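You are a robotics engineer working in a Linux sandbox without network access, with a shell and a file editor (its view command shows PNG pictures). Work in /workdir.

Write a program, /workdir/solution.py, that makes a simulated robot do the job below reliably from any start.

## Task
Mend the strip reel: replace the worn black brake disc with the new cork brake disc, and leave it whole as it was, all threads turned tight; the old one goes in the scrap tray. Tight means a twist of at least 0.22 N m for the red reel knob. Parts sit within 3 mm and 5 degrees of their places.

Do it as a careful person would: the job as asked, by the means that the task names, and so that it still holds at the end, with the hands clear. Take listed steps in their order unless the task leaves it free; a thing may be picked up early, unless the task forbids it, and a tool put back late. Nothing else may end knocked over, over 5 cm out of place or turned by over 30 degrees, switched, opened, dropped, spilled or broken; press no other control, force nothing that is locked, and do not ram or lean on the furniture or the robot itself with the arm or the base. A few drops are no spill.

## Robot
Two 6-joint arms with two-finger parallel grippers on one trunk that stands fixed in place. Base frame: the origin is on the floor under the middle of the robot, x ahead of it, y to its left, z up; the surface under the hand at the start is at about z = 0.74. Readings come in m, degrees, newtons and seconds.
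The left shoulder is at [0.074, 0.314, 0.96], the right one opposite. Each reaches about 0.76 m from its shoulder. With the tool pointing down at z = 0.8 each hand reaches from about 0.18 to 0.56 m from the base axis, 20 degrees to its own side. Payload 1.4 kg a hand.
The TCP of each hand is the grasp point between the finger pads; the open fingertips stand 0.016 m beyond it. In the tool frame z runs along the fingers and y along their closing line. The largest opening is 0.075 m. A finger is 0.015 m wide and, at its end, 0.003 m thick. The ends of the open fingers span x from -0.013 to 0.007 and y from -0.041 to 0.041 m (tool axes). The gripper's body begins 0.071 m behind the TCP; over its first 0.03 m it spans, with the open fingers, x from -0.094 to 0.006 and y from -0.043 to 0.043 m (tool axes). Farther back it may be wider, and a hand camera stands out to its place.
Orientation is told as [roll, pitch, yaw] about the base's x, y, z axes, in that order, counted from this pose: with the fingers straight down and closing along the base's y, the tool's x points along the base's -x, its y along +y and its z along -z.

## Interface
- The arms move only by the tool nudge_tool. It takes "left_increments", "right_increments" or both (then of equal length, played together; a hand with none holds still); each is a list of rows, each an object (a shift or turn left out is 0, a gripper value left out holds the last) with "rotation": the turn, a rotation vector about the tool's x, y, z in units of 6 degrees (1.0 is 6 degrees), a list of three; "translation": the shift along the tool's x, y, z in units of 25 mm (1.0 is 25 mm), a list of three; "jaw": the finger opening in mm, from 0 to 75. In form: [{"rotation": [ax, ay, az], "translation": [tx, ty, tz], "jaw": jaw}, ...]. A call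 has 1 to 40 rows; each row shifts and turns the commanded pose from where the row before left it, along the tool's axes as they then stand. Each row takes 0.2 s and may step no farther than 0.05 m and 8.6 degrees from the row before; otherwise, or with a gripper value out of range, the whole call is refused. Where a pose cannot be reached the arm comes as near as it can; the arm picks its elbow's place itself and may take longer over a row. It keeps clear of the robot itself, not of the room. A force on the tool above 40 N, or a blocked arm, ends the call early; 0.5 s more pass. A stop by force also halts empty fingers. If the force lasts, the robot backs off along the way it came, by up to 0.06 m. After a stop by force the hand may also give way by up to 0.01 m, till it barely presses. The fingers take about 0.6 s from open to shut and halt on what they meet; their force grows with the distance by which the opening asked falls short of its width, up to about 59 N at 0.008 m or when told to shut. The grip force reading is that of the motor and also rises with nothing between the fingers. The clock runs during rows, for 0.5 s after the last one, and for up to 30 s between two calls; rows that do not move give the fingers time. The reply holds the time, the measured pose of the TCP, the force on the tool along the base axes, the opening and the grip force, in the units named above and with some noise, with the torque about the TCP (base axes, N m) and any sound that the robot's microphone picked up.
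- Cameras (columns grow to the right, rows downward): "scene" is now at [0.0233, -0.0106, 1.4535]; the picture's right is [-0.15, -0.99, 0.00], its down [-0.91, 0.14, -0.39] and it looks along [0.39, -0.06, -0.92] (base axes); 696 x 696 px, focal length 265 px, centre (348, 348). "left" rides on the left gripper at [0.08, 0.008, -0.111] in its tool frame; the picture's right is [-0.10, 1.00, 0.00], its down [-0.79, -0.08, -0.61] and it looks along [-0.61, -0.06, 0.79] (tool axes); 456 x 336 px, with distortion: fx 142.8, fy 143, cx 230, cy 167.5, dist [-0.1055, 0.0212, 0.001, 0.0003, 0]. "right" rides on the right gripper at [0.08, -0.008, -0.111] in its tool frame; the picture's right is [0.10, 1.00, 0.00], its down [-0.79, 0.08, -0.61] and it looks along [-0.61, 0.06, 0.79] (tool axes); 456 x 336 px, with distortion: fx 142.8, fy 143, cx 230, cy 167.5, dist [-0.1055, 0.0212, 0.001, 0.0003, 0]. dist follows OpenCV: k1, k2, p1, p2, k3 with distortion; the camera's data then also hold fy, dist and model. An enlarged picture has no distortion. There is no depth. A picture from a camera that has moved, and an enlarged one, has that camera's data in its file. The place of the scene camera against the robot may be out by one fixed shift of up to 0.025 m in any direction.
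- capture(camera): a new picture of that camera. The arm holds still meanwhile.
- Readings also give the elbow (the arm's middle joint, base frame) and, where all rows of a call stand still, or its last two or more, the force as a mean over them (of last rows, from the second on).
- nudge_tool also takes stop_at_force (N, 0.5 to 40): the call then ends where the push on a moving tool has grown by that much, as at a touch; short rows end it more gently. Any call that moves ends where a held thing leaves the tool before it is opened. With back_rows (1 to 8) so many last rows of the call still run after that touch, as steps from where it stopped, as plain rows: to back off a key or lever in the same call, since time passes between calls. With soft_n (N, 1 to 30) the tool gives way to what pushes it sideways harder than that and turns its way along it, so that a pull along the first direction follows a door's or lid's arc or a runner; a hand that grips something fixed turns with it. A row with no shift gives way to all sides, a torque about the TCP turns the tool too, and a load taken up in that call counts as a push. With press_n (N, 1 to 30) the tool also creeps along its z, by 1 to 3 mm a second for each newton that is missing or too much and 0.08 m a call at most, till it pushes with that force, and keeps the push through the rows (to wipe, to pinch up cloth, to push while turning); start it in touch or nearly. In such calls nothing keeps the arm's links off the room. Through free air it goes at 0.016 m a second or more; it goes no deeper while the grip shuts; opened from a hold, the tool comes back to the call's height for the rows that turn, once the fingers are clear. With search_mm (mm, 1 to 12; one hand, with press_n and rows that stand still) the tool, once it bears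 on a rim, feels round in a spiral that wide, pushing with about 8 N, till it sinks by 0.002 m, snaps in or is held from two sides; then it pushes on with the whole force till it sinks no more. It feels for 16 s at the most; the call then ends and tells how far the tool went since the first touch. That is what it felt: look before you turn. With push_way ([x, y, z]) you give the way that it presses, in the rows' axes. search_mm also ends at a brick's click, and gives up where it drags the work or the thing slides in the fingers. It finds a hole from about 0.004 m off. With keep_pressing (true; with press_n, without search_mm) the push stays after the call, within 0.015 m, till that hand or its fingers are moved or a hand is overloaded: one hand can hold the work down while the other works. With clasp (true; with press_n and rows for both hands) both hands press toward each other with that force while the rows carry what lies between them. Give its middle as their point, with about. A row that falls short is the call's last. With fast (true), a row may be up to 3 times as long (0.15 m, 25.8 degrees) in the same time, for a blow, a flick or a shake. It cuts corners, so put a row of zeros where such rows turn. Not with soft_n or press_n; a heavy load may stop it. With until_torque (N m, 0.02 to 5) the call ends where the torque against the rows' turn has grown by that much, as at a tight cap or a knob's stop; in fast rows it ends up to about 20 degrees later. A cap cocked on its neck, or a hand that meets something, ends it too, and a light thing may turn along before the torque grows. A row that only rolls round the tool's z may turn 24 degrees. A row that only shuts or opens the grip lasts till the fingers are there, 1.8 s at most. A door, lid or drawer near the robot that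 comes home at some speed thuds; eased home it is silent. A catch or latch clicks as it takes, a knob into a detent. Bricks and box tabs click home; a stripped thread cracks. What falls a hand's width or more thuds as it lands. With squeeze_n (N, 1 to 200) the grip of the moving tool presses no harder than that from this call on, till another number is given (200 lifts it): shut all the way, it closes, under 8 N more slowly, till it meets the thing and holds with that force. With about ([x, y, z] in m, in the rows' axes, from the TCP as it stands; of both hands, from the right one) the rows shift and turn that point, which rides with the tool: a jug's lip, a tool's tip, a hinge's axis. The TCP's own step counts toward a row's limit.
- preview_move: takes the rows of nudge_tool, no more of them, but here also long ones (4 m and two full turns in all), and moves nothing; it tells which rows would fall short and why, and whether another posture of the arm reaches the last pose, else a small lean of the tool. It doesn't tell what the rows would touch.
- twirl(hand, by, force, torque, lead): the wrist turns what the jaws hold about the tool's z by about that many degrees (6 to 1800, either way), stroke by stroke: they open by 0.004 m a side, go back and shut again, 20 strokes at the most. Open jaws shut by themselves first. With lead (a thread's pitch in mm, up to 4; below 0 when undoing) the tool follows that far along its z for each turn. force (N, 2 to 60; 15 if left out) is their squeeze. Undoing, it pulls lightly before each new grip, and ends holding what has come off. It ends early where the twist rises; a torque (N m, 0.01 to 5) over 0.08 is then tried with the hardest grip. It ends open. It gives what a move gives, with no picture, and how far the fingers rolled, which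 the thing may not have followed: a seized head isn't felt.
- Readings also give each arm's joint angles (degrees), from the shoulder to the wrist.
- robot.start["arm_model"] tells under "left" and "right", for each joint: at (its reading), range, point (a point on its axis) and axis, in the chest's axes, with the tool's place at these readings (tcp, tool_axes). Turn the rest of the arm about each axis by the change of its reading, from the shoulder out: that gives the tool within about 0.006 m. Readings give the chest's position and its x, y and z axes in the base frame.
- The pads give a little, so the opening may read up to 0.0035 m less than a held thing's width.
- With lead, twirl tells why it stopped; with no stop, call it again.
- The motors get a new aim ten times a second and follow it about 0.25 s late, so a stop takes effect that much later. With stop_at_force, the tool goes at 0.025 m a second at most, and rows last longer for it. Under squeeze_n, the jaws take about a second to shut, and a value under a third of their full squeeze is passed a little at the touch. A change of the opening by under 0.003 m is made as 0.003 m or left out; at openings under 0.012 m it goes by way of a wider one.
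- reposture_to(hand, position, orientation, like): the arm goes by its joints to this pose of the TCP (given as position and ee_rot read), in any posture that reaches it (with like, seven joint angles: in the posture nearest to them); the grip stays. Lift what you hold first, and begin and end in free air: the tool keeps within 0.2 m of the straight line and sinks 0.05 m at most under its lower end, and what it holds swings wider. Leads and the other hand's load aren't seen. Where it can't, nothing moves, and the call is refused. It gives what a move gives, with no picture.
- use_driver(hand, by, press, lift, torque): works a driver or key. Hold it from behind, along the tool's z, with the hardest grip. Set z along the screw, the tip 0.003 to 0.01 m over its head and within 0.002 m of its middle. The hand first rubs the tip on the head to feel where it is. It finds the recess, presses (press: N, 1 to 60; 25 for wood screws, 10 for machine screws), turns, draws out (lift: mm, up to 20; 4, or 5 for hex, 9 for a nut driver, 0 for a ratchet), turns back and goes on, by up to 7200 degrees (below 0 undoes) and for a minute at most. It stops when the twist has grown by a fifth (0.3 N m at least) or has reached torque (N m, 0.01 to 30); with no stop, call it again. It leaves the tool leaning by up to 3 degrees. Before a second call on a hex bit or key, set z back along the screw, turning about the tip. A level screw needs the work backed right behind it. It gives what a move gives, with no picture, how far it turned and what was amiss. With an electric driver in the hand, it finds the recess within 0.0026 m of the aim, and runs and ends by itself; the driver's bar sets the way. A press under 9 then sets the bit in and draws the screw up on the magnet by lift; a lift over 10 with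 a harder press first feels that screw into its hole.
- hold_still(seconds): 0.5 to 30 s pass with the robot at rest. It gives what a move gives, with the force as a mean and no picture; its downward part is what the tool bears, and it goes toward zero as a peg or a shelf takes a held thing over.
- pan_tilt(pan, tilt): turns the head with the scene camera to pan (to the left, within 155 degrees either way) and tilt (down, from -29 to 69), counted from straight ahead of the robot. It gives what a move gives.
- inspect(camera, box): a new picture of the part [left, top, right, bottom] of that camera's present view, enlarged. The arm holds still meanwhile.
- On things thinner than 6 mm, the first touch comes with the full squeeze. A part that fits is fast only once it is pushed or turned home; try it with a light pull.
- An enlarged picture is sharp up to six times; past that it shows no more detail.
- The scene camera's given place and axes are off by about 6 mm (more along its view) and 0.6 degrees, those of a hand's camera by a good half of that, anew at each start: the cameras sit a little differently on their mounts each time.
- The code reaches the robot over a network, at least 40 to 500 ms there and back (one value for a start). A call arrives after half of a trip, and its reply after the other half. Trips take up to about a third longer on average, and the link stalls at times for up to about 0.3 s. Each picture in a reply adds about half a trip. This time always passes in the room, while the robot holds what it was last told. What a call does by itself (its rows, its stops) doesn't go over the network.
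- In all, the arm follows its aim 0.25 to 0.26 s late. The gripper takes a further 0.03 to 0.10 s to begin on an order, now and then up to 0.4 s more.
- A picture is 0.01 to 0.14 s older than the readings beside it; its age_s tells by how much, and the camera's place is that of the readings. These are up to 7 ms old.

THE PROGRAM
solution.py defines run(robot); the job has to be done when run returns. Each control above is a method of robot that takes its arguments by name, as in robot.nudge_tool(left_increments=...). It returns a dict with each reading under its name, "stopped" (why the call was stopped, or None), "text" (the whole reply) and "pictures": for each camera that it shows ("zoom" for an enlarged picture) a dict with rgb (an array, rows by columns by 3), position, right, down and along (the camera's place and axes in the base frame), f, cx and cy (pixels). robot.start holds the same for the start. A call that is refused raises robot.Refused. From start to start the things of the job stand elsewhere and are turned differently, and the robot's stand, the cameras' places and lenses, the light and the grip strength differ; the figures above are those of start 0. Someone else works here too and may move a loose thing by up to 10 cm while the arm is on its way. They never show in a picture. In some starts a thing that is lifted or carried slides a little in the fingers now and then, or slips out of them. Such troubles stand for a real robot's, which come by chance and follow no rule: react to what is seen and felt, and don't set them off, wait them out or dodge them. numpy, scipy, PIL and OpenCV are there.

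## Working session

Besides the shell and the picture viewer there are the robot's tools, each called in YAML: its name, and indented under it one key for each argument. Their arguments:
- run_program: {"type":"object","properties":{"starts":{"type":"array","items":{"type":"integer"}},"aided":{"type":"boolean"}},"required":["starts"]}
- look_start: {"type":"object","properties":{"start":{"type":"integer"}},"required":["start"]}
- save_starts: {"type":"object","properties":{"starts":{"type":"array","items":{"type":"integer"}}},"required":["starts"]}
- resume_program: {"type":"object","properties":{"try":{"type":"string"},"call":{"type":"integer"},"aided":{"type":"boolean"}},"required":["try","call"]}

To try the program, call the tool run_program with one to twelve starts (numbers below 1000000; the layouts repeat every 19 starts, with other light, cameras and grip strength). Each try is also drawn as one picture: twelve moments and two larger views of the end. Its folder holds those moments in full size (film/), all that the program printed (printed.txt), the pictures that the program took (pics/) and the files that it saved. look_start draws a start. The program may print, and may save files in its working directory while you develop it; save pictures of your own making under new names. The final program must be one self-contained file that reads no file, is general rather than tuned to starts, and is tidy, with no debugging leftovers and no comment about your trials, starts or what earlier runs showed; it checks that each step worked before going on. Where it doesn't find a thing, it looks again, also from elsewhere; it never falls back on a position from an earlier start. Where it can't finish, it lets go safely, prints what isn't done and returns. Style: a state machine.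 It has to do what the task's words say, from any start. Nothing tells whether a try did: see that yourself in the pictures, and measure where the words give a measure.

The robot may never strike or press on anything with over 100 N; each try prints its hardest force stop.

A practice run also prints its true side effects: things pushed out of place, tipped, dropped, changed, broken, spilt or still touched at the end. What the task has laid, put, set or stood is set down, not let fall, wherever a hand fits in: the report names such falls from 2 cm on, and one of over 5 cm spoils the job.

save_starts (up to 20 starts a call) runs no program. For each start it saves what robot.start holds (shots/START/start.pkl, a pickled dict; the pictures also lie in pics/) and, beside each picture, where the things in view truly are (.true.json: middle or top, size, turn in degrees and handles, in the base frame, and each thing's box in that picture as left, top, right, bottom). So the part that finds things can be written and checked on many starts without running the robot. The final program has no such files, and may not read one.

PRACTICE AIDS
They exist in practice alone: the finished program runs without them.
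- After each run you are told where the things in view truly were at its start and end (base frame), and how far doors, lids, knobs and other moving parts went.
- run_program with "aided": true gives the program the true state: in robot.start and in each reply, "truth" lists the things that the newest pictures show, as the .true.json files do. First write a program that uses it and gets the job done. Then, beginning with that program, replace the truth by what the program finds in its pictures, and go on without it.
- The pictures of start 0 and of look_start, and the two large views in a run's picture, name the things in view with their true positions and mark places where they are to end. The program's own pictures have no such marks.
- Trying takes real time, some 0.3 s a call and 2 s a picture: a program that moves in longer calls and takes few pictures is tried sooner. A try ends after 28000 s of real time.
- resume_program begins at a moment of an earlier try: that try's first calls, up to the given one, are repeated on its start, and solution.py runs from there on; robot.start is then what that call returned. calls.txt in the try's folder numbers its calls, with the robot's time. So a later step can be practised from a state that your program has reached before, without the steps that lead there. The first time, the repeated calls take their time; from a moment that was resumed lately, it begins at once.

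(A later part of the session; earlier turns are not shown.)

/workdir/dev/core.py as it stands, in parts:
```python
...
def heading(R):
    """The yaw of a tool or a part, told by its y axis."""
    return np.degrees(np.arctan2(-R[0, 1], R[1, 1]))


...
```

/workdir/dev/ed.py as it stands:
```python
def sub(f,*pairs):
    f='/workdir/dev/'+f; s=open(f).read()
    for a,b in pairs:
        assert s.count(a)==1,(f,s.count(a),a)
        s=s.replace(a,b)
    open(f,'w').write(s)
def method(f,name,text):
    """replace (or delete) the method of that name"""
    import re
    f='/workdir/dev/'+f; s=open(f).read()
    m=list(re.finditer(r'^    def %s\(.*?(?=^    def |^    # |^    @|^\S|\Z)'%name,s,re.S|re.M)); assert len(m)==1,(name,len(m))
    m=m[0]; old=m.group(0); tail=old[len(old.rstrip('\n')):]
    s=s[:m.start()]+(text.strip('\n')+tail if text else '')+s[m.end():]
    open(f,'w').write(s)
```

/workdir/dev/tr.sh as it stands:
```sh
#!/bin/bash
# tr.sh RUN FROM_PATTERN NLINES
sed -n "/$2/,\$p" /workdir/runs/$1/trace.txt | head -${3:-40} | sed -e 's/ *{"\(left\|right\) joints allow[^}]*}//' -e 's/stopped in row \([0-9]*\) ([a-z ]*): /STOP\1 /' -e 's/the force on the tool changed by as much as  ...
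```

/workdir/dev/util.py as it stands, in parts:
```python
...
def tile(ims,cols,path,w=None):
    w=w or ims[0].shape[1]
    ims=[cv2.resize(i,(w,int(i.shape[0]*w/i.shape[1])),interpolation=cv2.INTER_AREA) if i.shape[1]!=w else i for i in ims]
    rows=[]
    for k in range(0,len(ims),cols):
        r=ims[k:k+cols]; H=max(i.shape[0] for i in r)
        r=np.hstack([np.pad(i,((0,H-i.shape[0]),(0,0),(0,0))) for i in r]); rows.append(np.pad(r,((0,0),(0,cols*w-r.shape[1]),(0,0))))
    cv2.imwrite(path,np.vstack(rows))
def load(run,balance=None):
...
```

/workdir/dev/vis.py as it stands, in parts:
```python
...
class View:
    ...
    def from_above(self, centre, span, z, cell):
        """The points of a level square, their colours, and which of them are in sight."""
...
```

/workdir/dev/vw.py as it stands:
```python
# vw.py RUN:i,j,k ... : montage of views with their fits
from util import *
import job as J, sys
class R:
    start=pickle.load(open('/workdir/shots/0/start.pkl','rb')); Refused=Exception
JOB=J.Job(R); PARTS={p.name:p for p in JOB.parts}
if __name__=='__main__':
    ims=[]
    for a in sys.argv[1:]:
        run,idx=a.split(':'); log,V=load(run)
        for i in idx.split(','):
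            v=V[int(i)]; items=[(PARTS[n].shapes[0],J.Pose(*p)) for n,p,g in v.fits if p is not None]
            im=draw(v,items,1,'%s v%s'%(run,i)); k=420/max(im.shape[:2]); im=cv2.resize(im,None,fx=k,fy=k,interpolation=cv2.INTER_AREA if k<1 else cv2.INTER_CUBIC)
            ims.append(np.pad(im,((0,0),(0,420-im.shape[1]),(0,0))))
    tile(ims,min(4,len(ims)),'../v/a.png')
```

run_program:
  starts: [39,40,41,42,44,45,46,47,48,49,52,55]
  aided: true

```text
start 39: the program ran to its end; ended at 1074 s after 455 calls; force stops 0; side effects: none; picture: runs/014_start39/film.png
truly, at the start (base frame, m): new cork brake disc middle [0.473, -0.183, 0.745], turned -26.0 degrees; brass coil reel middle [0.427, 0.13, 0.799], turned -90.0 degrees; black star keeper middle [0.427, 0.13, 0.806], turned -90.0 degrees; yellow brake spring middle [0.427, 0.13, 0.828], turned -90.0 degrees; red reel knob middle [0.427, 0.13, 0.848], turned -90.0 degrees; scrap tray top [0.311, -0.014, 0.744], turned 46.0 degrees; scrap tray middle [0.311, -0.014, 0.752], turned 46.0 degrees; strip reel leaflet middle [0.638, 0.166, 0.873], turned -97.0 degrees
truly, at the end (base frame, m): new cork brake disc middle [0.428, 0.129, 0.781], turned 68.0 degrees; brass coil reel middle [0.427, 0.13, 0.799], turned -93.0 degrees; black star keeper middle [0.426, 0.13, 0.806], turned -90.0 degrees; yellow brake spring middle [0.427, 0.13, 0.828], turned -86.0 degrees; red reel knob middle [0.427, 0.13, 0.848], turned 19.0 degrees; worn black brake disc middle [0.312, -0.012, 0.749], turned -120.0 degrees; scrap tray top [0.311, -0.014, 0.744], turned 46.0 degrees; white plug middle [0.251, -0.542, 0.747], turned 0.0 degrees; yellow plug middle [0.335, -0.542, 0.747],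 turned 0.0 degrees
park: the red reel knob is not where it was
start_thread: the knob's thread has not caught
Done.
calls 455 t 1074 cpu 24

start 40: the program ran to its end; ended at 709 s after 377 calls; force stops 0; side effects: none; picture: runs/014_start40/film.png
truly, at the start (base frame, m): new cork brake disc middle [0.251, -0.21, 0.745], turned 169.0 degrees; brass coil reel middle [0.377, 0.18, 0.799], turned -90.0 degrees; black star keeper middle [0.377, 0.18, 0.806], turned -90.0 degrees; yellow brake spring middle [0.377, 0.18, 0.828], turned -90.0 degrees; red reel knob middle [0.377, 0.18, 0.848], turned -90.0 degrees; scrap tray top [0.313, 0.005, 0.744], turned -14.0 degrees; scrap tray middle [0.313, 0.005, 0.752], turned -14.0 degrees; strip reel leaflet middle [0.624, 0.152, 0.873], turned -77.0 degrees
truly, at the end (base frame, m): new cork brake disc middle [0.377, 0.18, 0.781], turned 173.0 degrees; brass coil reel middle [0.378, 0.18, 0.799], turned -89.0 degrees; black star keeper middle [0.378, 0.18, 0.806], turned -90.0 degrees; yellow brake spring middle [0.377, 0.181, 0.828], turned -89.0 degrees; red reel knob middle [0.255, 0.245, 0.75], turned -5.0 degrees; worn black brake disc middle [0.313, 0.005, 0.749], turned -119.0 degrees; scrap tray top [0.313, 0.005, 0.744], turned -14.0 degrees; white plug middle [0.201, -0.492, 0.747], turned 0.0 degrees; yellow plug middle [0.285, -0.492, 0.747], turned 0.0 degrees; scrap tray middle [0.313, 0.005, 0.752], turned -14.0 degrees; strip reel leaflet middle [0.624, 0.152, 0.873], turned -77.0 degrees
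park: the red reel knob is not where it was
pick_up: the red reel knob is not where it was
pick_up: the red reel knob is not where it was
pick_up: the red reel knob is not where it was
pick_up: the red reel knob is not where it was
pick_up: the red reel knob is not where it was
pick_up: the red reel knob is not where it was
Not done.
calls 377 t 709 cpu 26

start 41: the program ran to its end; ended at 985 s after 436 calls; force stops 0; side effects: none; picture: runs/014_start41/film.png
truly, at the start (base frame, m): new cork brake disc middle [0.279, -0.042, 0.745], turned -158.0 degrees; brass coil reel middle [0.377, 0.08, 0.799], turned -90.0 degrees; black star keeper middle [0.377, 0.08, 0.806], turned -90.0 degrees; yellow brake spring middle [0.377, 0.08, 0.828], turned -90.0 degrees; red reel knob middle [0.377, 0.08, 0.848], turned -90.0 degrees; scrap tray top [0.3, -0.283, 0.744], turned -42.0 degrees; scrap tray middle [0.3, -0.283, 0.752], turned -42.0 degrees; strip reel leaflet middle [0.628, 0.046, 0.873], turned -81.0 degrees
truly, at the end (base frame, m): new cork brake disc middle [0.376, 0.08, 0.781], turned -140.0 degrees; brass coil reel middle [0.377, 0.08, 0.799], turned -91.0 degrees; black star keeper middle [0.377, 0.08, 0.806], turned -90.0 degrees; yellow brake spring middle [0.377, 0.08, 0.828], turned -91.0 degrees; red reel knob middle [0.377, 0.08, 0.848], turned 90.0 degrees; worn black brake disc middle [0.297, -0.284, 0.749], turned -156.0 degrees; scrap tray top [0.3, -0.283, 0.744], turned -42.0 degrees; white plug middle [0.201, -0.592, 0.747], turned 1.0 degrees; yellow plug middle [0.285, -0.592, 0.747], turned 1.0 degrees; scrap tray middle [0.3, -0.283, 0.752], turned -42.0 degrees
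Done.
calls 436 t 985 cpu 24

start 42: the program ran to its end; ended at 1007 s after 447 calls; force stops 0; side effects: none; picture: runs/014_start42/film.png
truly, at the start (base frame, m): new cork brake disc middle [0.363, -0.282, 0.745], turned 38.0 degrees; brass coil reel middle [0.427, 0.08, 0.799], turned -90.0 degrees; black star keeper middle [0.427, 0.08, 0.806], turned -90.0 degrees; yellow brake spring middle [0.427, 0.08, 0.828], turned -90.0 degrees; red reel knob middle [0.427, 0.08, 0.848], turned -90.0 degrees; scrap tray top [0.375, -0.067, 0.744], turned 83.0 degrees; scrap tray middle [0.375, -0.067, 0.752], turned 83.0 degrees
truly, at the end (base frame, m): new cork brake disc middle [0.426, 0.08, 0.781], turned 112.0 degrees; brass coil reel middle [0.427, 0.081, 0.799], turned -91.0 degrees; black star keeper middle [0.426, 0.08, 0.806], turned -89.0 degrees; yellow brake spring middle [0.427, 0.081, 0.828], turned -91.0 degrees; red reel knob middle [0.427, 0.08, 0.848], turned 12.0 degrees; worn black brake disc middle [0.377, -0.069, 0.749], turned 171.0 degrees; scrap tray top [0.375, -0.067, 0.744], turned 83.0 degrees; white plug middle [0.251, -0.592, 0.747], turned 0.0 degrees; yellow plug middle [0.335, -0.592, 0.747], turned 0.0 degrees
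Done.
calls 447 t 1006 cpu 23

start 44: the program ran to its end; ended at 891 s after 451 calls; force stops 0; side effects: none; picture: runs/014_start44/film.png
truly, at the start (base frame, m): new cork brake disc middle [0.379, -0.168, 0.745], turned 100.0 degrees; brass coil reel middle [0.427, 0.13, 0.799], turned -90.0 degrees; black star keeper middle [0.427, 0.13, 0.806], turned -90.0 degrees; yellow brake spring middle [0.427, 0.13, 0.828], turned -90.0 degrees; red reel knob middle [0.427, 0.13, 0.848], turned -90.0 degrees; scrap tray top [0.291, 0.014, 0.744], turned 9.0 degrees; scrap tray middle [0.291, 0.014, 0.752], turned 9.0 degrees; strip reel leaflet middle [0.701, 0.19, 0.873], turned -93.0 degrees
truly, at the end (base frame, m): new cork brake disc middle [0.427, 0.129, 0.781], turned -165.0 degrees; brass coil reel middle [0.428, 0.13, 0.799], turned -93.0 degrees; black star keeper middle [0.428, 0.13, 0.806], turned -90.0 degrees; yellow brake spring middle [0.427, 0.13, 0.828], turned -95.0 degrees; red reel knob middle [0.427, 0.13, 0.848], turned 150.0 degrees; worn black brake disc middle [0.291, 0.016, 0.749], turned -119.0 degrees; scrap tray top [0.291, 0.014, 0.744], turned 9.0 degrees; white plug middle [0.251, -0.542, 0.747], turned 0.0 degrees; yellow plug middle [0.335, -0.542, 0.747], turned 0.0 degrees
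pick_up: the red reel knob is not where it was
Done.
calls 451 t 891 cpu 25

start 45: the program ran to its end; ended at 465 s after 215 calls; force stops 0; side effects: reel brake worn is still touched; picture: runs/014_start45/film.png
truly, at the start (base frame, m): new cork brake disc middle [0.341, 0.068, 0.745], turned 25.0 degrees; brass coil reel middle [0.427, 0.23, 0.799], turned -90.0 degrees; black star keeper middle [0.427, 0.23, 0.806], turned -90.0 degrees; yellow brake spring middle [0.427, 0.23, 0.828], turned -90.0 degrees; red reel knob middle [0.427, 0.23, 0.848], turned -90.0 degrees; scrap tray top [0.325, -0.104, 0.744], turned -135.0 degrees; scrap tray middle [0.325, -0.104, 0.752], turned -135.0 degrees; strip reel leaflet middle [0.678, 0.181, 0.873], turned -85.0 degrees
truly, at the end (base frame, m): new cork brake disc middle [0.341, 0.068, 0.745], turned 25.0 degrees; brass coil reel middle [0.378, 0.399, 0.752], turned -60.0 degrees; black star keeper middle [0.29, 0.163, 0.752], turned -111.0 degrees; red reel knob middle [0.288, 0.297, 0.75], turned 7.0 degrees; worn black brake disc middle [0.318, -0.101, 0.873], turned 155.0 degrees; scrap tray top [0.325, -0.104, 0.744], turned -135.0 degrees; scrap tray middle [0.325, -0.104, 0.752], turned -135.0 degrees; white plug middle [0.251, -0.442, 0.747], turned 0.0 degrees; yellow plug middle [0.335, -0.442, 0.747], turned 0.0 degrees
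park: the red reel knob is not where it was
park: the tray is out of reach
park: the tray is out of reach
park: the tray is out of reach
park: the tray is out of reach
park: the tray is out of reach
park: the tray is out of reach
Not done.
calls 215 t 465 cpu 12

start 46: the program ran to its end; ended at 421 s after 207 calls; force stops 0; side effects: reel brake worn is still touched; picture: runs/014_start46/film.png
truly, at the start (base frame, m): new cork brake disc middle [0.377, 0.041, 0.745], turned -113.0 degrees; brass coil reel middle [0.377, 0.18, 0.799], turned -90.0 degrees; black star keeper middle [0.377, 0.18, 0.806], turned -90.0 degrees; red reel knob middle [0.377, 0.18, 0.848], turned -90.0 degrees; scrap tray top [0.342, -0.108, 0.744], turned 110.0 degrees; scrap tray middle [0.342, -0.108, 0.752], turned 110.0 degrees; yellow plug middle [0.285, -0.492, 0.747], turned 1.0 degrees; strip reel leaflet middle [0.648, 0.224, 0.873], turned -105.0 degrees
truly, at the end (base frame, m): new cork brake disc middle [0.377, 0.041, 0.745], turned -113.0 degrees; brass coil reel middle [0.334, 0.353, 0.752], turned -55.0 degrees; black star keeper middle [0.424, 0.502, 0.752], turned -41.0 degrees; red reel knob middle [0.452, 0.292, 0.75], turned 12.0 degrees; worn black brake disc middle [0.344, -0.106, 0.75], turned 135.0 degrees; scrap tray top [0.342, -0.108, 0.744], turned 110.0 degrees; scrap tray middle [0.342, -0.108, 0.752], turned 110.0 degrees; white plug middle [0.201, -0.492, 0.747], turned 1.0 degrees; yellow plug middle [0.285, -0.492, 0.747], turned 1.0 degrees; strip reel leaflet middle [0.648, 0.224, 0.873], turned -105.0 degrees
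park: the red reel knob is not where it was
park: the tray is out of reach
park: the tray is out of reach
park: the tray is out of reach
park: the tray is out of reach
park: the tray is out of reach
park: the tray is out of reach
Not done.
calls 207 t 421 cpu 13

start 47: the program ran to its end; ended at 917 s after 432 calls; force stops 0; side effects: none; picture: runs/014_start47/film.png
truly, at the start (base frame, m): new cork brake disc middle [0.358, -0.157, 0.745], turned -4.0 degrees; brass coil reel middle [0.377, 0.13, 0.799], turned -90.0 degrees; black star keeper middle [0.377, 0.13, 0.806], turned -90.0 degrees; yellow brake spring middle [0.377, 0.13, 0.828], turned -90.0 degrees; red reel knob middle [0.377, 0.13, 0.848], turned -90.0 degrees; scrap tray top [0.344, -0.035, 0.744], turned -27.0 degrees; scrap tray middle [0.344, -0.035, 0.752], turned -27.0 degrees; strip reel leaflet middle [0.605, 0.212, 0.873], turned -81.0 degrees
truly, at the end (base frame, m): new cork brake disc middle [0.377, 0.129, 0.781], turned 61.0 degrees; brass coil reel middle [0.378, 0.129, 0.799], turned -96.0 degrees; black star keeper middle [0.378, 0.13, 0.806], turned -91.0 degrees; yellow brake spring middle [0.378, 0.13, 0.828], turned -94.0 degrees; red reel knob middle [0.377, 0.13, 0.848], turned 3.0 degrees; worn black brake disc middle [0.345, -0.032, 0.749], turned -117.0 degrees; scrap tray top [0.344, -0.035, 0.744], turned -27.0 degrees; white plug middle [0.201, -0.542, 0.747], turned 0.0 degrees; yellow plug middle [0.285, -0.542, 0.747], turned 0.0 degrees
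pick_up: the red reel knob is not where it was
Done.
calls 432 t 917 cpu 25

start 48: the program ran to its end; ended at 730 s after 418 calls; force stops 0; side effects: none; picture: runs/014_start48/film.png
truly, at the start (base frame, m): new cork brake disc middle [0.502, -0.178, 0.745], turned 60.0 degrees; brass coil reel middle [0.477, 0.18, 0.799], turned -90.0 degrees; black star keeper middle [0.477, 0.18, 0.806], turned -90.0 degrees; red reel knob middle [0.477, 0.18, 0.848], turned -90.0 degrees; scrap tray top [0.469, -0.007, 0.744], turned 2.0 degrees; scrap tray middle [0.469, -0.007, 0.752], turned 2.0 degrees
truly, at the end (base frame, m): new cork brake disc middle [0.477, 0.179, 0.781], turned 150.0 degrees; brass coil reel middle [0.477, 0.181, 0.799], turned -84.0 degrees; black star keeper middle [0.478, 0.18, 0.806], turned -90.0 degrees; red reel knob middle [0.332, 0.18, 0.75], turned -16.0 degrees; worn black brake disc middle [0.47, -0.006, 0.749], turned 153.0 degrees; scrap tray top [0.469, -0.007, 0.744], turned 2.0 degrees; white plug middle [0.301, -0.492, 0.747], turned 0.0 degrees; scrap tray middle [0.469, -0.007, 0.752], turned 2.0 degrees; yellow plug middle [0.385, -0.492, 0.747], turned 0.0 degrees; strip reel leaflet middle [0.774, 0.163, 0.873], turned -83.0 degrees
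park: the red reel knob is not where it was
pick_up: the red reel knob is not where it was
pick_up: the red reel knob is not where it was
pick_up: the red reel knob is not where it was
pick_up: the red reel knob is not where it was
pick_up: the red reel knob is not where it was
pick_up: the red reel knob is not where it was
Not done.
calls 418 t 730 cpu 26

start 49: the program ran to its end; ended at 1036 s after 441 calls; force stops 0; side effects: none; picture: runs/014_start49/film.png
truly, at the start (base frame, m): new cork brake disc middle [0.419, 0.047, 0.745], turned -13.0 degrees; brass coil reel middle [0.477, 0.18, 0.799], turned -90.0 degrees; black star keeper middle [0.477, 0.18, 0.806], turned -90.0 degrees; yellow brake spring middle [0.477, 0.18, 0.828], turned -90.0 degrees; red reel knob middle [0.477, 0.18, 0.848], turned -90.0 degrees; scrap tray top [0.381, -0.142, 0.744], turned 31.0 degrees; scrap tray middle [0.381, -0.142, 0.752], turned 31.0 degrees
truly, at the end (base frame, m): new cork brake disc middle [0.477, 0.18, 0.781], turned 16.0 degrees; brass coil reel middle [0.477, 0.181, 0.799], turned -91.0 degrees; black star keeper middle [0.477, 0.181, 0.806], turned -90.0 degrees; yellow brake spring middle [0.478, 0.18, 0.828], turned -98.0 degrees; red reel knob middle [0.477, 0.18, 0.848], turned 159.0 degrees; worn black brake disc middle [0.382, -0.143, 0.749], turned -124.0 degrees; scrap tray top [0.381, -0.142, 0.744], turned 31.0 degrees; white plug middle [0.301, -0.492, 0.747], turned 0.0 degrees; yellow plug middle [0.385, -0.492, 0.747], turned 0.0 degrees
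Done.
calls 441 t 1036 cpu 23

start 52: the program ran to its end; ended at 1433 s after 889 calls; force stops 0; side effects: none; picture: runs/014_start52/film.png
truly, at the start (base frame, m): new cork brake disc middle [0.318, -0.2, 0.745], turned -41.0 degrees; brass coil reel middle [0.477, 0.08, 0.799], turned -90.0 degrees; black star keeper middle [0.477, 0.08, 0.806], turned -90.0 degrees; yellow brake spring middle [0.477, 0.08, 0.828], turned -90.0 degrees; red reel knob middle [0.477, 0.08, 0.848], turned -90.0 degrees; scrap tray top [0.448, -0.202, 0.744], turned -110.0 degrees; scrap tray middle [0.448, -0.202, 0.752], turned -110.0 degrees
truly, at the end (base frame, m): new cork brake disc middle [0.478, 0.08, 0.781], turned -78.0 degrees; brass coil reel middle [0.478, 0.08, 0.799], turned -83.0 degrees; black star keeper middle [0.477, 0.081, 0.806], turned -92.0 degrees; yellow brake spring middle [0.478, 0.079, 0.828], turned -82.0 degrees; red reel knob middle [0.477, 0.08, 0.848], turned -93.0 degrees; worn black brake disc middle [0.448, -0.202, 0.749], turned -58.0 degrees; scrap tray top [0.448, -0.202, 0.744], turned -110.0 degrees; white plug middle [0.301, -0.592, 0.747], turned 0.0 degrees; yellow plug middle [0.385, -0.592, 0.747], turned 0.0 degrees; scrap tray middle [0.448, -0.202, 0.752], turned -110.0 degrees
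pick_up: the red reel knob is not where it was
Done.
calls 889 t 1433 cpu 28

start 55: the program ran to its end; ended at 495 s after 243 calls; force stops 0; side effects: none; picture: runs/014_start55/film.png
truly, at the start (base frame, m): new cork brake disc middle [0.198, -0.147, 0.745], turned 6.0 degrees; brass coil reel middle [0.377, 0.08, 0.799], turned -90.0 degrees; black star keeper middle [0.377, 0.08, 0.806], turned -90.0 degrees; yellow brake spring middle [0.377, 0.08, 0.828], turned -90.0 degrees; red reel knob middle [0.377, 0.08, 0.848], turned -90.0 degrees; scrap tray top [0.408, -0.077, 0.744], turned 124.0 degrees; scrap tray middle [0.408, -0.077, 0.752], turned 124.0 degrees
truly, at the end (base frame, m): new cork brake disc middle [0.263, -0.053, 0.745], turned 85.0 degrees; brass coil reel middle [0.322, 0.246, 0.752], turned -67.0 degrees; black star keeper middle [0.472, 0.332, 0.752], turned -50.0 degrees; yellow brake spring middle [0.339, 0.377, 0.75], turned -39.0 degrees; red reel knob middle [0.454, 0.201, 0.75], turned 16.0 degrees; worn black brake disc middle [0.411, -0.077, 0.749], turned 167.0 degrees; scrap tray top [0.408, -0.077, 0.744], turned 124.0 degrees; scrap tray middle [0.408, -0.077, 0.752], turned 124.0 degrees
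pick_up: the right hand was stopped on its way: out of reach
pick_up: the right hand was stopped on its way: out of reach
pick_up: the right hand was stopped on its way: out of reach
pick_up: the right hand was stopped on its way: out of reach
pick_up: the right hand was stopped on its way: out of reach
pick_up: the right hand was stopped on its way: out of reach
pick_up: the right hand was stopped on its way: out of reach
Not done.
calls 243 t 495 cpu 15
```

```bash
cd /workdir/dev
./tr.sh 014_start40 '== park knob' 22; for s in 39 44 45 48; do grep 'fit.*knob' ../runs/014_start$s/trace.txt | head -8 | cut -c1-120; done
```

```text
== park knob call 110 t274
 #111 t278 l n16 p [252.7 239.8 888.7] yaw -16.9 F [-1.1, -0.5, -0.3] Tz 0.01 w 36.6 24.2 
 #112 t280 l n5 p [252.6 240. 800.1] yaw -17.0 F [0.0, -0.4, 0.2] Tz -0.01 w 36.6 24.3 
 fit v9 knob [254.7 239.3 776.9] d [-0.1 0.2 0.2] tilt [-0.2 0.1] yaw -17 true [254. 244. 781.] -5.0 0
 #114 t282 l n2 p [252.3 240.8 791.7] yaw -17.3 F [0.0, 0.8, -0.7] Tz 0.01 w 36.6 24.7 
 #115 t285 l n15 sf4 p [252.5 240.3 758.5] yaw -17.5 F [1.5, 0.0, 1.7] Tz 0.03 w 36.6 23.8 STOP14 force
 #116 t286 l n2 p [252.5 240.3 758.6] yaw -17.4 F [0.4, -0.7, -0.5] Tz 0.01 w 55.7 0.0 
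 #117 t288 l n6 p [252.6 240.9 803.6] yaw -17.4 F [0.8, -0.5, -1.0] Tz 0.01 w 55.7 0.1 
 fit v10 knob NONE true [255. 245. 740.] -5.0 0
 fit v11 knob [255.3 240.1 734.5] d [ 0.4 0.1 -5.5] tilt [-0. -0.] yaw -18 true [255. 245. 740.] -5.0 0
 fit v12 knob NONE true [255. 245. 740.] -5.0 0
 #121 t291 l n6 p [252.5 240.8 887.2] yaw -17.5 F [-0.3, -0.4, -0.3] Tz -0.04 w 55.7 0.0 
 fit v13 knob [255.8 239.9 733.3] d [ 0.8 -0.1 -6.7] tilt [-0. -0.] yaw -18 true [255. 245. 740.] -5.0 0
 fit v14 knob NONE true [255. 245. 740.] -5.0 0
!! the red reel knob is not where it was
== recover knob call 123 t291
 #124 t293 l n2 p [252.6 240.6 888.3] yaw -17.6 F [0.5, -0.2, 0.2] Tz 0.03 w 74.7 0.0 
== seek knob call 124 t293
 #125 t299 l n25 p [218.6 500.2 979.7] yaw 30.0 F [0.0, 0.3, 0.3] Tz -0.02 w 74.7 0.0 
 fit v15 knob [259.3 243.4 723.6] d [ 4.3 3.7 -16.4] tilt [-0. -0.] yaw 0 true [255. 245. 740.] -5.0 0
== take_off spring call 128 t300
 #129 t307 l n21 p [378.7 174.8 889.3] yaw -21.2 F [-0.7, 1.1, 0.4] Tz -0.01 w 41.0 0.0 
   fit v8 knob [422.  132.2 864.7] d [ 0.9  1.6 -3.3] tilt [-0.3  0. ] yaw 64 true [427. 129. 868.] 82.0 1
   fit v9 knob [451.  262.6 774.6] d [ 0.1  0.  -0.2] tilt [0.3 0.1] yaw 15 true [455. 260. 779.] 32.0 0
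   fit v10 knob NONE true [455. 260. 740.] 32.0 0
   fit v11 knob [450.9 263.1 735.9] d [ 1.4  0.6 -4.1] tilt [-0. -0.] yaw 14 true [455. 260. 740.] 32.0 0
   fit v12 knob NONE true [455. 260. 740.] 32.0 0
   fit v13 knob [451.2 263.1 734.1] d [ 1.7  0.5 -5.9] tilt [-0. -0.] yaw 14 true [455. 260. 740.] 32.0 0
   fit v14 knob NONE true [455. 260. 740.] 32.0 0
   fit v15 knob [456.3 267.3 724.7] d [  6.3   3.6 -15.3] tilt [-0.  0.] yaw 0 true [455. 260. 740.] 32.0 0
   fit v8 knob [428.1 128.8 862.9] d [ 1.1  1.9 -4.3] tilt [ 0.1 -0.6] yaw 64 true [427. 130. 866.] 87.0 1
   fit v9 knob [287.6 127.7 774.2] d [ 0.1  0.  -0.1] tilt [-0.1  0.2] yaw -27 true [289. 134. 778.] -4.0 0
   fit v10 knob NONE true [287. 137. 740.] -4.0 0
   fit v11 knob [284.9 130.6 735.5] d [-0.3 -1.  -4.5] tilt [-0. -0.] yaw -27 true [287. 137. 740.] -4.0 0
   fit v12 knob [284.9 130.5 734.8] d [-0.  -0.1 -5.2] tilt [-0. -0.] yaw -27 true [287. 137. 740.] -4.0 0
   fit v73 knob NONE true [287. 137. 740.] -4.0 0
   fit v74 knob [285.2 129.6 735. ] d [-0.3  1.2 -5. ] tilt [-0.  0.] yaw -27 true [287. 137. 740.] -4.0 0
   fit v75 knob NONE true [287. 137. 740.] -4.0 0
   fit v8 knob [421.8 230.1 866.1] d [ 0.5  1.3 -3.7] tilt [-0.6 -0.2] yaw 79 true [426. 230. 869.] 88.0 1
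   fit v9 knob [284.7 296.4 775.5] d [ 0.1  0.  -0.1] tilt [ 0.2 -0.1] yaw -1 true [289. 296. 779.] 8.0 0
   fit v10 knob NONE true [288. 297. 740.] 7.0 0
   fit v11 knob [283.9 296.8 735.5] d [-1.  -0.4 -4.5] tilt [-0. -0.] yaw -1 true [288. 297. 740.] 7.0 0
   fit v12 knob NONE true [288. 297. 740.] 7.0 0
   fit v13 knob [283.6 297.8 734.8] d [-1.2  0.5 -5.2] tilt [-0. -0.] yaw -1 true [288. 297. 740.] 7.0 0
   fit v14 knob NONE true [288. 297. 740.] 7.0 0
   fit v15 knob [287.6 302.  725.9] d [  3.2   3.5 -14.1] tilt [-0. -0.] yaw 0 true [288. 297. 740.] 7.0 0
   fit v9 knob [481.2 173.9 864.1] d [ 0.5  1.2 -3.9] tilt [-0.5  0. ] yaw 73 true [479. 179. 867.] 82.0 1
   fit v10 knob [327.9 173.3 776. ] d [ 0.1 -0.  -0. ] tilt [-0.1  0.1] yaw -25 true [328. 180. 778.] -15.0 1
   fit v11 knob NONE true [332. 180. 740.] -16.0 0
   fit v12 knob [331.7 173.1 736.8] d [-0.7  1.1 -3.2] tilt [0. 0.] yaw -25 true [332. 180. 740.] -16.0 0
   fit v13 knob NONE true [332. 180. 740.] -16.0 0
   fit v14 knob [331.8 172.9 735. ] d [-0.5  0.9 -5. ] tilt [-0.  0.] yaw -25 true [332. 180. 740.] -16.0 0
   fit v15 knob NONE true [332. 180. 740.] -16.0 0
   fit v16 knob [337.  175.8 729.8] d [  4.6   2.9 -10.2] tilt [-0. -0.] yaw 0 true [332. 180. 740.] -16.0 0
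```

```bash
cd /workdir/dev; python3 vw.py 014_start40:8,9,10,14 014_start44:9,10,12,75 014_start48:11,13 014_start39:8,12
```

```text
(no output)
```

View /workdir/v/a.png

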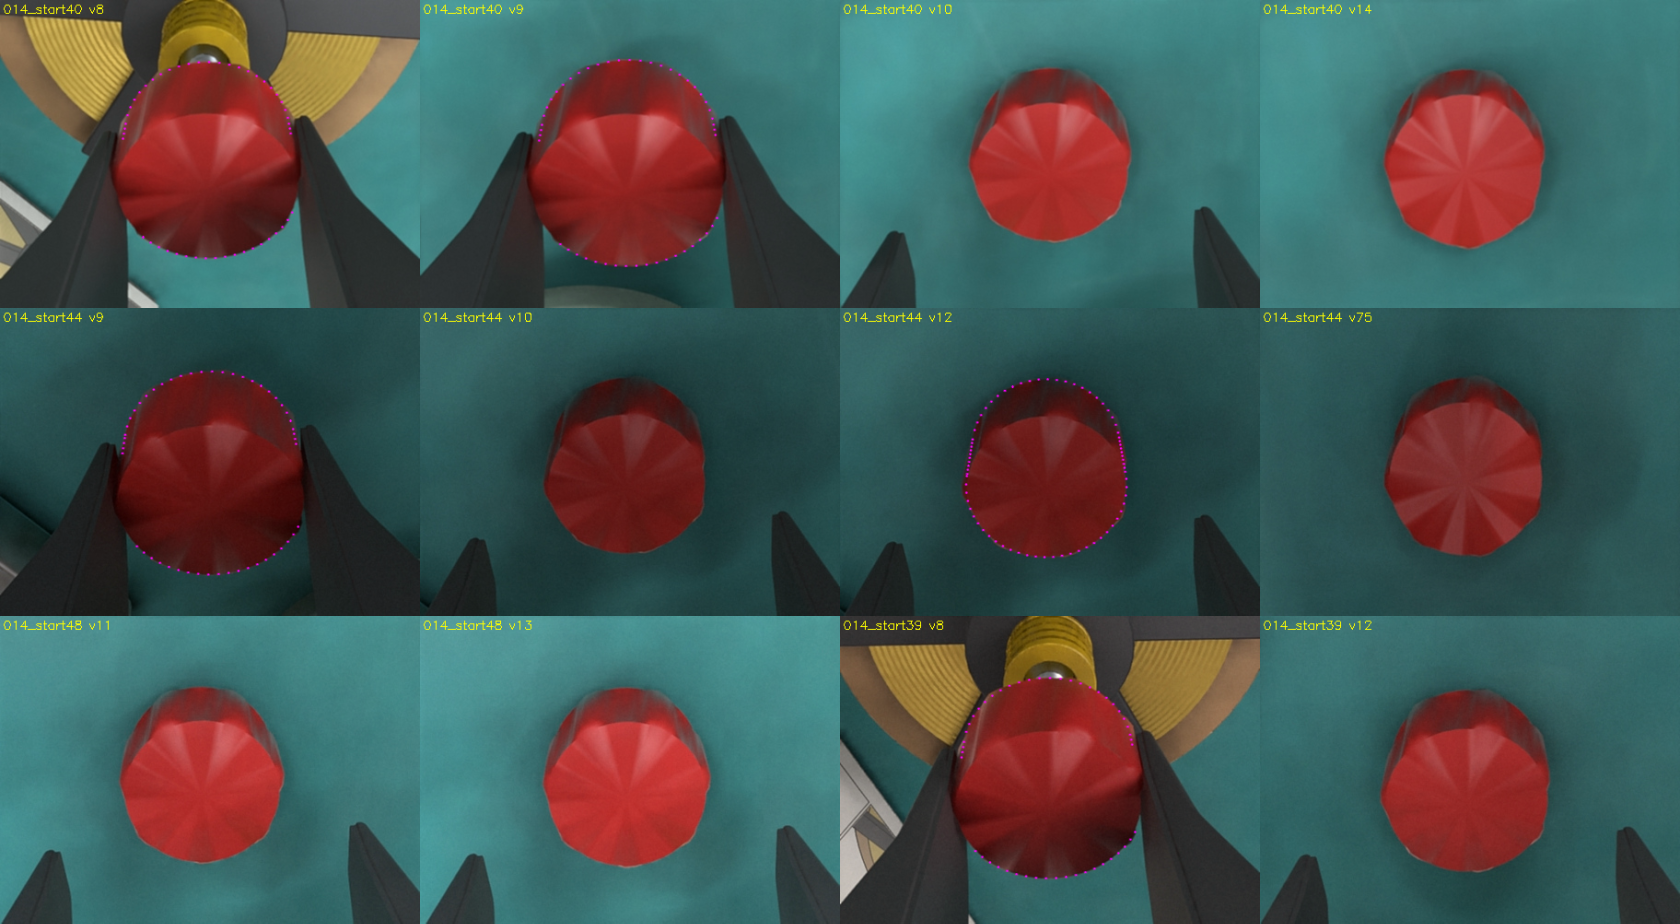

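```bash
cd /workdir/dev; cat > t21.py <<'EOF'
from vw import *
ims=[]
for run,i in (('014_start40',10),('014_start48',11),('014_start39',10),('014_start44',10),('014_start40',14)):
    log,V=load(run); v=V[i]; g=np.array(v.fits[0][2][0])
    for z in (0.760,):
        grid,rgb,_=v.from_above(g,0.03,z,0.0001); ims.append(np.clip(rgb[::-1,::-1,::-1]*1.3,0,255).astype(np.uint8).copy())
        for r in (170,180,190): cv2.circle(ims[-1],(300,300),r,(255,255,255),1)
    t=[t for t in log[v.n-1][2]['truth'] if 'knob' in t['name']][0]; print(t)
tile(ims,5,'../v/a.png',400)
EOF
python3 t21.py
```

```text
{'name': 'red reel knob', 'centre': [0.255, 0.245, 0.75], 'size': [0.038, 0.038, 0.02], 'yaw': -5.0, 'tilt': 0, 'foot_top_z': [0.74, 0.76]}
{'name': 'red reel knob', 'centre': [0.332, 0.18, 0.75], 'size': [0.038, 0.038, 0.02], 'yaw': -16.0, 'tilt': 0, 'foot_top_z': [0.74, 0.76]}
{'name': 'red reel knob', 'centre': [0.455, 0.26, 0.75], 'size': [0.038, 0.038, 0.02], 'yaw': 32.0, 'tilt': 0, 'foot_top_z': [0.74, 0.76]}
{'name': 'red reel knob', 'centre': [0.287, 0.137, 0.75], 'size': [0.038, 0.038, 0.02], 'yaw': -4.0, 'tilt': 0, 'foot_top_z': [0.74, 0.76]}
{'name': 'red reel knob', 'centre': [0.255, 0.245, 0.75], 'size': [0.038, 0.038, 0.02], 'yaw': -5.0, 'tilt': 0, 'foot_top_z': [0.74, 0.76]}
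```

View /workdir/v/a.png

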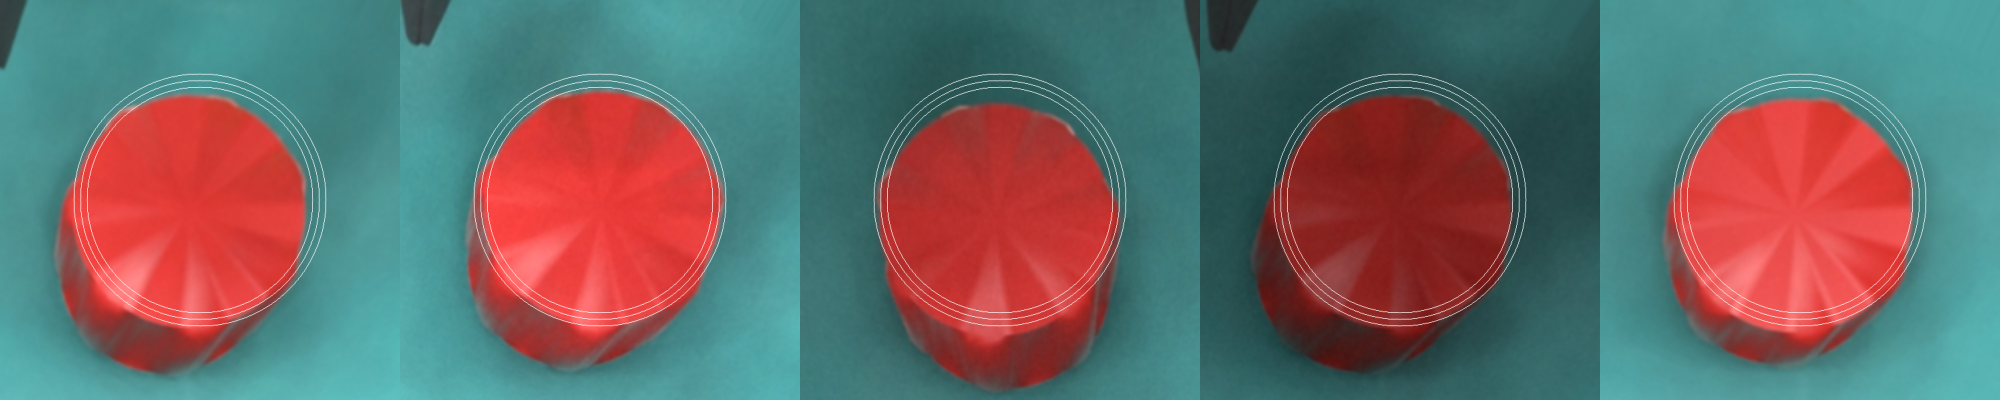

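```bash
cd /workdir/dev; ./tr.sh 014_start39 '== start_thread' 34 150; echo; ./tr.sh 014_start55 '== pick_up disc' 16 200;  echo; ./tr.sh 014_start46 '== scrap' 14
```

```text
== start_thread knob call 357 t774
 #358 t779 l n16 p [419.4 131.4 887.9] yaw 64.7 F [0.5, -0.8, 0.2] Tz -0.02 w 36.9 26.9 
 fit v82 knob [419.3 131. 866.2] d [ 0. -0.1 0.1] tilt [-0.2 0.3] yaw 69 true [425. 129. 870.] 101.0 0
 spindle v83 [ 0.2 -1.3 46.6]
 #361 t782 l n2 p [418.9 130.5 876.9] yaw 64.8 F [0.8, 0.2, 0.1] Tz -0.01 w 36.9 27.5 
 #362 t783 l n2 p [421.5 130.3 875.9] yaw 65.1 F [-0.4, 0.1, 0.7] Tz -0.04 w 36.9 27.3 
 #363 t784 l n2 p [420.3 130.3 874.4] yaw 65.1 F [0.5, -0.4, -0.2] Tz -0.01 w 36.9 27.0 
 #364 t788 l n11 sf4 p [421.5 132.2 863.3] yaw 65.2 F [-0.2, 0.8, -0.4] Tz 0.0 w 36.9 27.2 STOP11 force
 #365 t789 l n26 {'until_torque': 0.15} p [421.4 131.9 863.3] yaw 63.7 F [2.5, 0.4, 2.9] Tz -0.04 w 36.9 26.5 STOP3 the torque grew by the amount aske
 #366 t790 l n1 p [421.5 132.3 863.5] yaw 63.7 F [0.3, -0.6, -1.7] Tz -0.01 w 36.9 26.4 
 #367 t792 l n2 p [421.3 132.1 866.4] yaw 63.7 F [0.1, 0.2, -0.7] Tz 0.01 w 36.9 26.3 
 #368 t793 l n2 p [421.2 132. 871. ] yaw 63.7 F [2.1, -0.5, -0.2] Tz -0.01 w 36.9 26.1 
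!! the knob's thread has not caught
== recover knob call 368 t793
 #369 t794 r n2 p [ 222.9 -501.2 979.9] yaw -29.8 F [0.2, -0.9, 0.5] Tz -0.03 w 75.0 0.1 
== start_thread knob call 369 t794
 #370 t796 l n3 p [419.7 131.7 888.7] yaw 64.9 F [-0.8, 0.3, -0.6] Tz -0.03 w 36.9 26.7 
 fit v84 knob [419.5 131.3 866.9] d [ 0.1 0.3 -0.1] tilt [0. 0.2] yaw 69 true [425. 128. 870.] 100.0 1
 spindle v85 [ 0.5 -0.1 46.9]
 #373 t799 l n2 p [421.5 131.1 877.1] yaw 64.8 F [0.6, 0.3, 0.4] Tz -0.08 w 36.9 26.6 
 #374 t800 l n2 p [421.2 131. 875.6] yaw 65.0 F [3.0, -0.8, -0.3] Tz 0.01 w 36.9 26.7 
 #375 t801 l n2 p [419.6 131.2 874.4] yaw 65.0 F [0.1, -0.4, 0.5] Tz -0.01 w 36.9 26.9 
 #376 t804 l n11 sf4 p [418.6 131.3 867. ] yaw 65.0 F [-0.4, 0.7, 0.2] Tz 0.0 w 36.9 26.4 STOP10 force
 #377 t812 l n26 {'until_torque': 0.15} p [419.7 130.4 864.1] yaw -114.7 F [0.3, -0.8, 1.9] Tz 0.03 w 36.9 26.8 
 #378 t813 l n1 p [420. 131. 864.5] yaw -114.8 F [2.1, -2.0, -0.4] Tz 0.02 w 36.9 26.7 
 #379 t814 l n2 p [419.3 130.1 865.4] yaw -114.8 F [-1.6, 1.8, -11.2] Tz 0.04 w 36.9 26.6 
 #380 t816 l n1 p [419.6 130.4 864.5] yaw -114.8 F [0.5, -0.1, 0.1] Tz 0.04 w 36.9 26.3 
== screw_down knob call 380 t816
 #381 t817 l n2 p [420.1 130.7 864.9] yaw -115.0 F [-0.5, 0.0, 0.0] Tz 0.0 w 55.8 0.1 
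 #382 t824 l n26 p [420.2 131.9 861. ] yaw 64.8 F [1.5, -0.4, -0.5] Tz -0.01 w 55.8 0.1 
 #383 t826 l n2 {'squeeze_n': 25} p [420.6 131.9 861.4] yaw 64.8 F [0.7, -0.5, 0.5] Tz 0.02 w 36.9 21.8 
 #384 t832 l n25 {'until_torque': 0.1} p [420. 131. 861.1] yaw -114.5 F [-3.5, 2.0, 0.8] Tz 0.02 w 36.9 21.9 
 #385 t833 l n2 p [420.5 131. 860.3] yaw -114.7 F [-0.1, 0.1, -0.1] Tz 0.0 w 55.8 0.0 
 #386 t840 l n26 p [420.5 131.2 860.2] yaw 64.2 F [-1.5, 0.4, -0.5] Tz -0.02 w 55.8 0.0 

== pick_up disc call 208 t432
 #209 t441 l n40 p [233.1 489.7 979.7] yaw 23.2 F [-0.6, 0.2, -0.4] Tz -0.01 w 63.6 0.0 
 #210 t442 l n2 p [219.1 502.3 979.5] yaw 29.9 F [-1.5, -1.2, -0.8] Tz 0.01 w 63.6 0.0 
 #211 t447 r n22 p [ 272.5 -192.9 906.4] yaw 26.9 F [-0.1, 0.2, -0.6] Tz 0.0 w 74.9 0.0 
 #212 t448 r n4 p [ 273.3 -192.7 839.5] yaw 26.8 F [0.5, -0.4, 0.5] Tz 0.02 w 74.9 0.1 
 tips right True [ 3.7 -1.2 -4.7]
 #214 t452 r n10 p [ 197. -149.6 887.5] yaw 17.4 F [-1.6, -1.0, 0.7] Tz -0.01 w 72.2 0.1 
 fit v35 disc [ 194.3 -147.6 742.7] d [-4.4 1.7 2.7] tilt [-1.6 -0.5] yaw 0 true [ 198. -147. 739.5] 6.0 0
 #216 t454 r n5 p [ 191.2 -148.4 802.4] yaw 17.3 F [0.1, -0.7, 0.8] Tz 0.0 w 72.2 0.1 
 fit v36 disc [ 193.2 -148.2 740.2] d [2.1 1. 0.2] tilt [ 2.8 -0.9] yaw 0 true [ 198. -147. 739.5] 6.0 0
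 #218 t456 r n2 p [ 193.9 -148.3 792.4] yaw 17.0 F [0.4, 0.1, 0.7] Tz -0.02 w 72.2 0.1 
 #219 t457 r n2 p [ 195.4 -148.4 792.1] yaw 17.5 F [-1.1, 0.2, 0.6] Tz 0.01 w 72.2 0.0 
 #220 t459 r n7 sf6 p [ 194.1 -148. 763. ] yaw 17.3 F [-0.7, -0.9, -0.4] Tz 0.03 w 72.2 0.1 
 fit v37 disc [ 195.3 -147.3 740.8] d [0.6 0.6 0.8] tilt [0. 1.2] yaw -1 true [ 198. -147. 739.5] 6.0 0
 #222 t461 r n2 p [ 195.8 -146.7 761.9] yaw 17.1 F [-0.1, 0.3, 0.8] Tz 0.0 w 72.2 0.0 
 #223 t462 r n2 p [ 194.7 -147.7 762.8] yaw 17.2 F [0.5, -0.1, -0.1] Tz 0.0 w 72.2 0.1 

== scrap disc call 198 t405
 #199 t413 l n34 p [330.7 -99.9 889.7] yaw -155.5 F [0.2, 1.3, 0.2] Tz 0.02 w 52.2 25.1 
 #201 t415 l n5 p [342.8 -98.1 806.5] yaw -155.5 F [-0.1, -0.5, 0.6] Tz 0.05 w 52.2 25.6 
 #203 t417 l n2 p [342.8 -98.1 798.4] yaw -155.5 F [-0.5, -0.4, -0.1] Tz -0.01 w 52.2 26.2 
 fit v36 disc [343.7 -97.5 778.9] d [ 0.1 -0. 0. ] tilt [-0.5 0.1] yaw -136 true [ 343. -108. 776.5] 135.0 1
 #205 t418 l n2 p [343.4 -97.4 792.4] yaw -155.9 F [-0.9, 2.5, 0.4] Tz 0.02 w 52.2 25.4 
 #206 t421 l n15 sf4 p [344.5 -97.3 766.9] yaw -155.8 F [-0.3, 0.2, 0.9] Tz 0.02 w 52.2 26.0 STOP11 force
== park disc call 207 t421
!! the tray is out of reach
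== recover disc call 207 t421
== park disc call 207 t421
!! the tray is out of reach
== recover disc call 207 t421
== park disc call 207 t421
```

```bash
cd /workdir/dev; ./tr.sh 014_start55 '#223' 26 200 | tail -19; python3 - <<'EOF'
from vw import *
log,V=load('014_start55')
for c,a,r in log[234:238]:
    print([ (k,v) for k,v in r.items() if 'reach' in k], r.get('right_joint angles'))
import pickle
for run in ('014_start45','014_start46'):
    S,_,_=pickle.load(open(f'/workdir/runs/{run}/snap.pkl','rb'))
    for k in sorted(S)[-3:]: print(run,k,S[k][0],S[k][1]['tray'][0]*1000,J.heading(S[k][1]['tray'][1]))
EOF
python3 vw.py 014_start46:34,35,37 014_start45:-3,-2,-1
```

```text
 fit v39 disc [261.7 -55.1 773. ] d [ 0. 0.3 -1.2] tilt [-0.5 2.5] yaw 83 true [262. -52. 771.5] 85.0 2
 #230 t475 r n2 p [264.4 -57.4 793.7] yaw 100.5 F [-0.6, 1.3, 0.1] Tz 0.05 w 51.5 30.7 
 #231 t479 r n16 sf4 p [263.7 -56.8 764.1] yaw 100.2 F [-0.1, -0.1, -0.8] Tz -0.03 w 51.5 30.2 STOP13 force
 #232 t480 r n2 p [263.8 -57.6 763.5] yaw 100.3 F [0.2, 0.8, 0.1] Tz 0.03 w 72.5 0.1 
 #233 t482 r n6 p [263.9 -57.7 807.2] yaw 100.3 F [0.3, 1.3, -0.5] Tz 0.01 w 72.5 0.0 
 fit v40 disc [262.1 -55.4 741.2] d [-1.2 -0.7 1.2] tilt [-0.1 0.5] yaw 83 true [263. -53. 739.5] 85.0 0
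== pick_up disc call 234 t482
 #235 t485 r n37 p [238.1 -86.7 941.5] yaw 99.6 F [1.0, 0.5, -0.7] Tz -0.01 w 72.5 0.0 {'right hand out of reach, approached as far as the arm can': 'row 9 (row 9: joint 4 at its end (1 is at the shou
!! the right hand was stopped on its way: out of reach
== recover disc call 235 t485
 #236 t486 l n2 p [218.6 502.3 979.5] yaw 29.9 F [0.4, -0.2, -0.2] Tz -0.03 w 74.9 0.1 
 #237 t488 r n2 p [238.3 -86.6 941.7] yaw 99.6 F [-1.0, 0.4, -1.2] Tz 0.01 w 74.9 0.0 
== pick_up disc call 237 t488
 #238 t489 r n30 p [236.8 -88.8 944.6] yaw 99.6 F [0.8, 1.3, -0.4] Tz -0.03 w 74.9 0.1 {'right hand out of reach, approached as far as the arm can': 'row 2 (row 2: joint 4 at its end (1 is at the shou
!! the right hand was stopped on its way: out of reach
== recover disc call 238 t489
== pick_up disc call 238 t489
 #239 t490 r n30 p [235.8 -90.8 946.5] yaw 99.6 F [0.9, 2.5, -0.4] Tz -0.03 w 74.9 0.0 {'right hand out of reach, approached as far as the arm can': 'row 2 (row 2: joint 4 at its end (1 is at the shou
!! the right hand was stopped on its way: out of reach
[('right hand out of reach, approached as far as the arm can', 'row 9 (row 9: joint 4 at its end (1 is at the shoulder); short by 0.023 m and 0.0 degrees)')] [64.1, 29.1, 0.0, 86.7, 87.8, 105.6, -32.7]
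[] [64.1, 29.1, 0.0, 86.7, 87.8, 105.6, -32.7]
[] [64.1, 29.2, 0.0, 86.6, 87.9, 105.6, -32.7]
[('right hand out of reach, approached as far as the arm can', 'row 2 (row 2: joint 4 at its end (1 is at the shoulder); short by 0.018 m and 0.0 degrees)')] [64.1, 28.0, 0.0, 87.4, 87.7, 105.4, -32.7]
014_start45 202 take_off [ 314.7  -100.91  740.  ] 48.00000000000001
014_start45 213 scrap [ 314.7  -100.91  740.  ] 48.00000000000001
014_start45 215 give_up [120.7  -14.91 740.  ] 59.99999999999999
014_start46 188 take_off [331.71 -99.29 740.  ] 108.0
014_start46 198 scrap [331.71 -99.29 740.  ] 108.0
014_start46 207 give_up [ 177.71 -161.29  740.  ] 28.0
```

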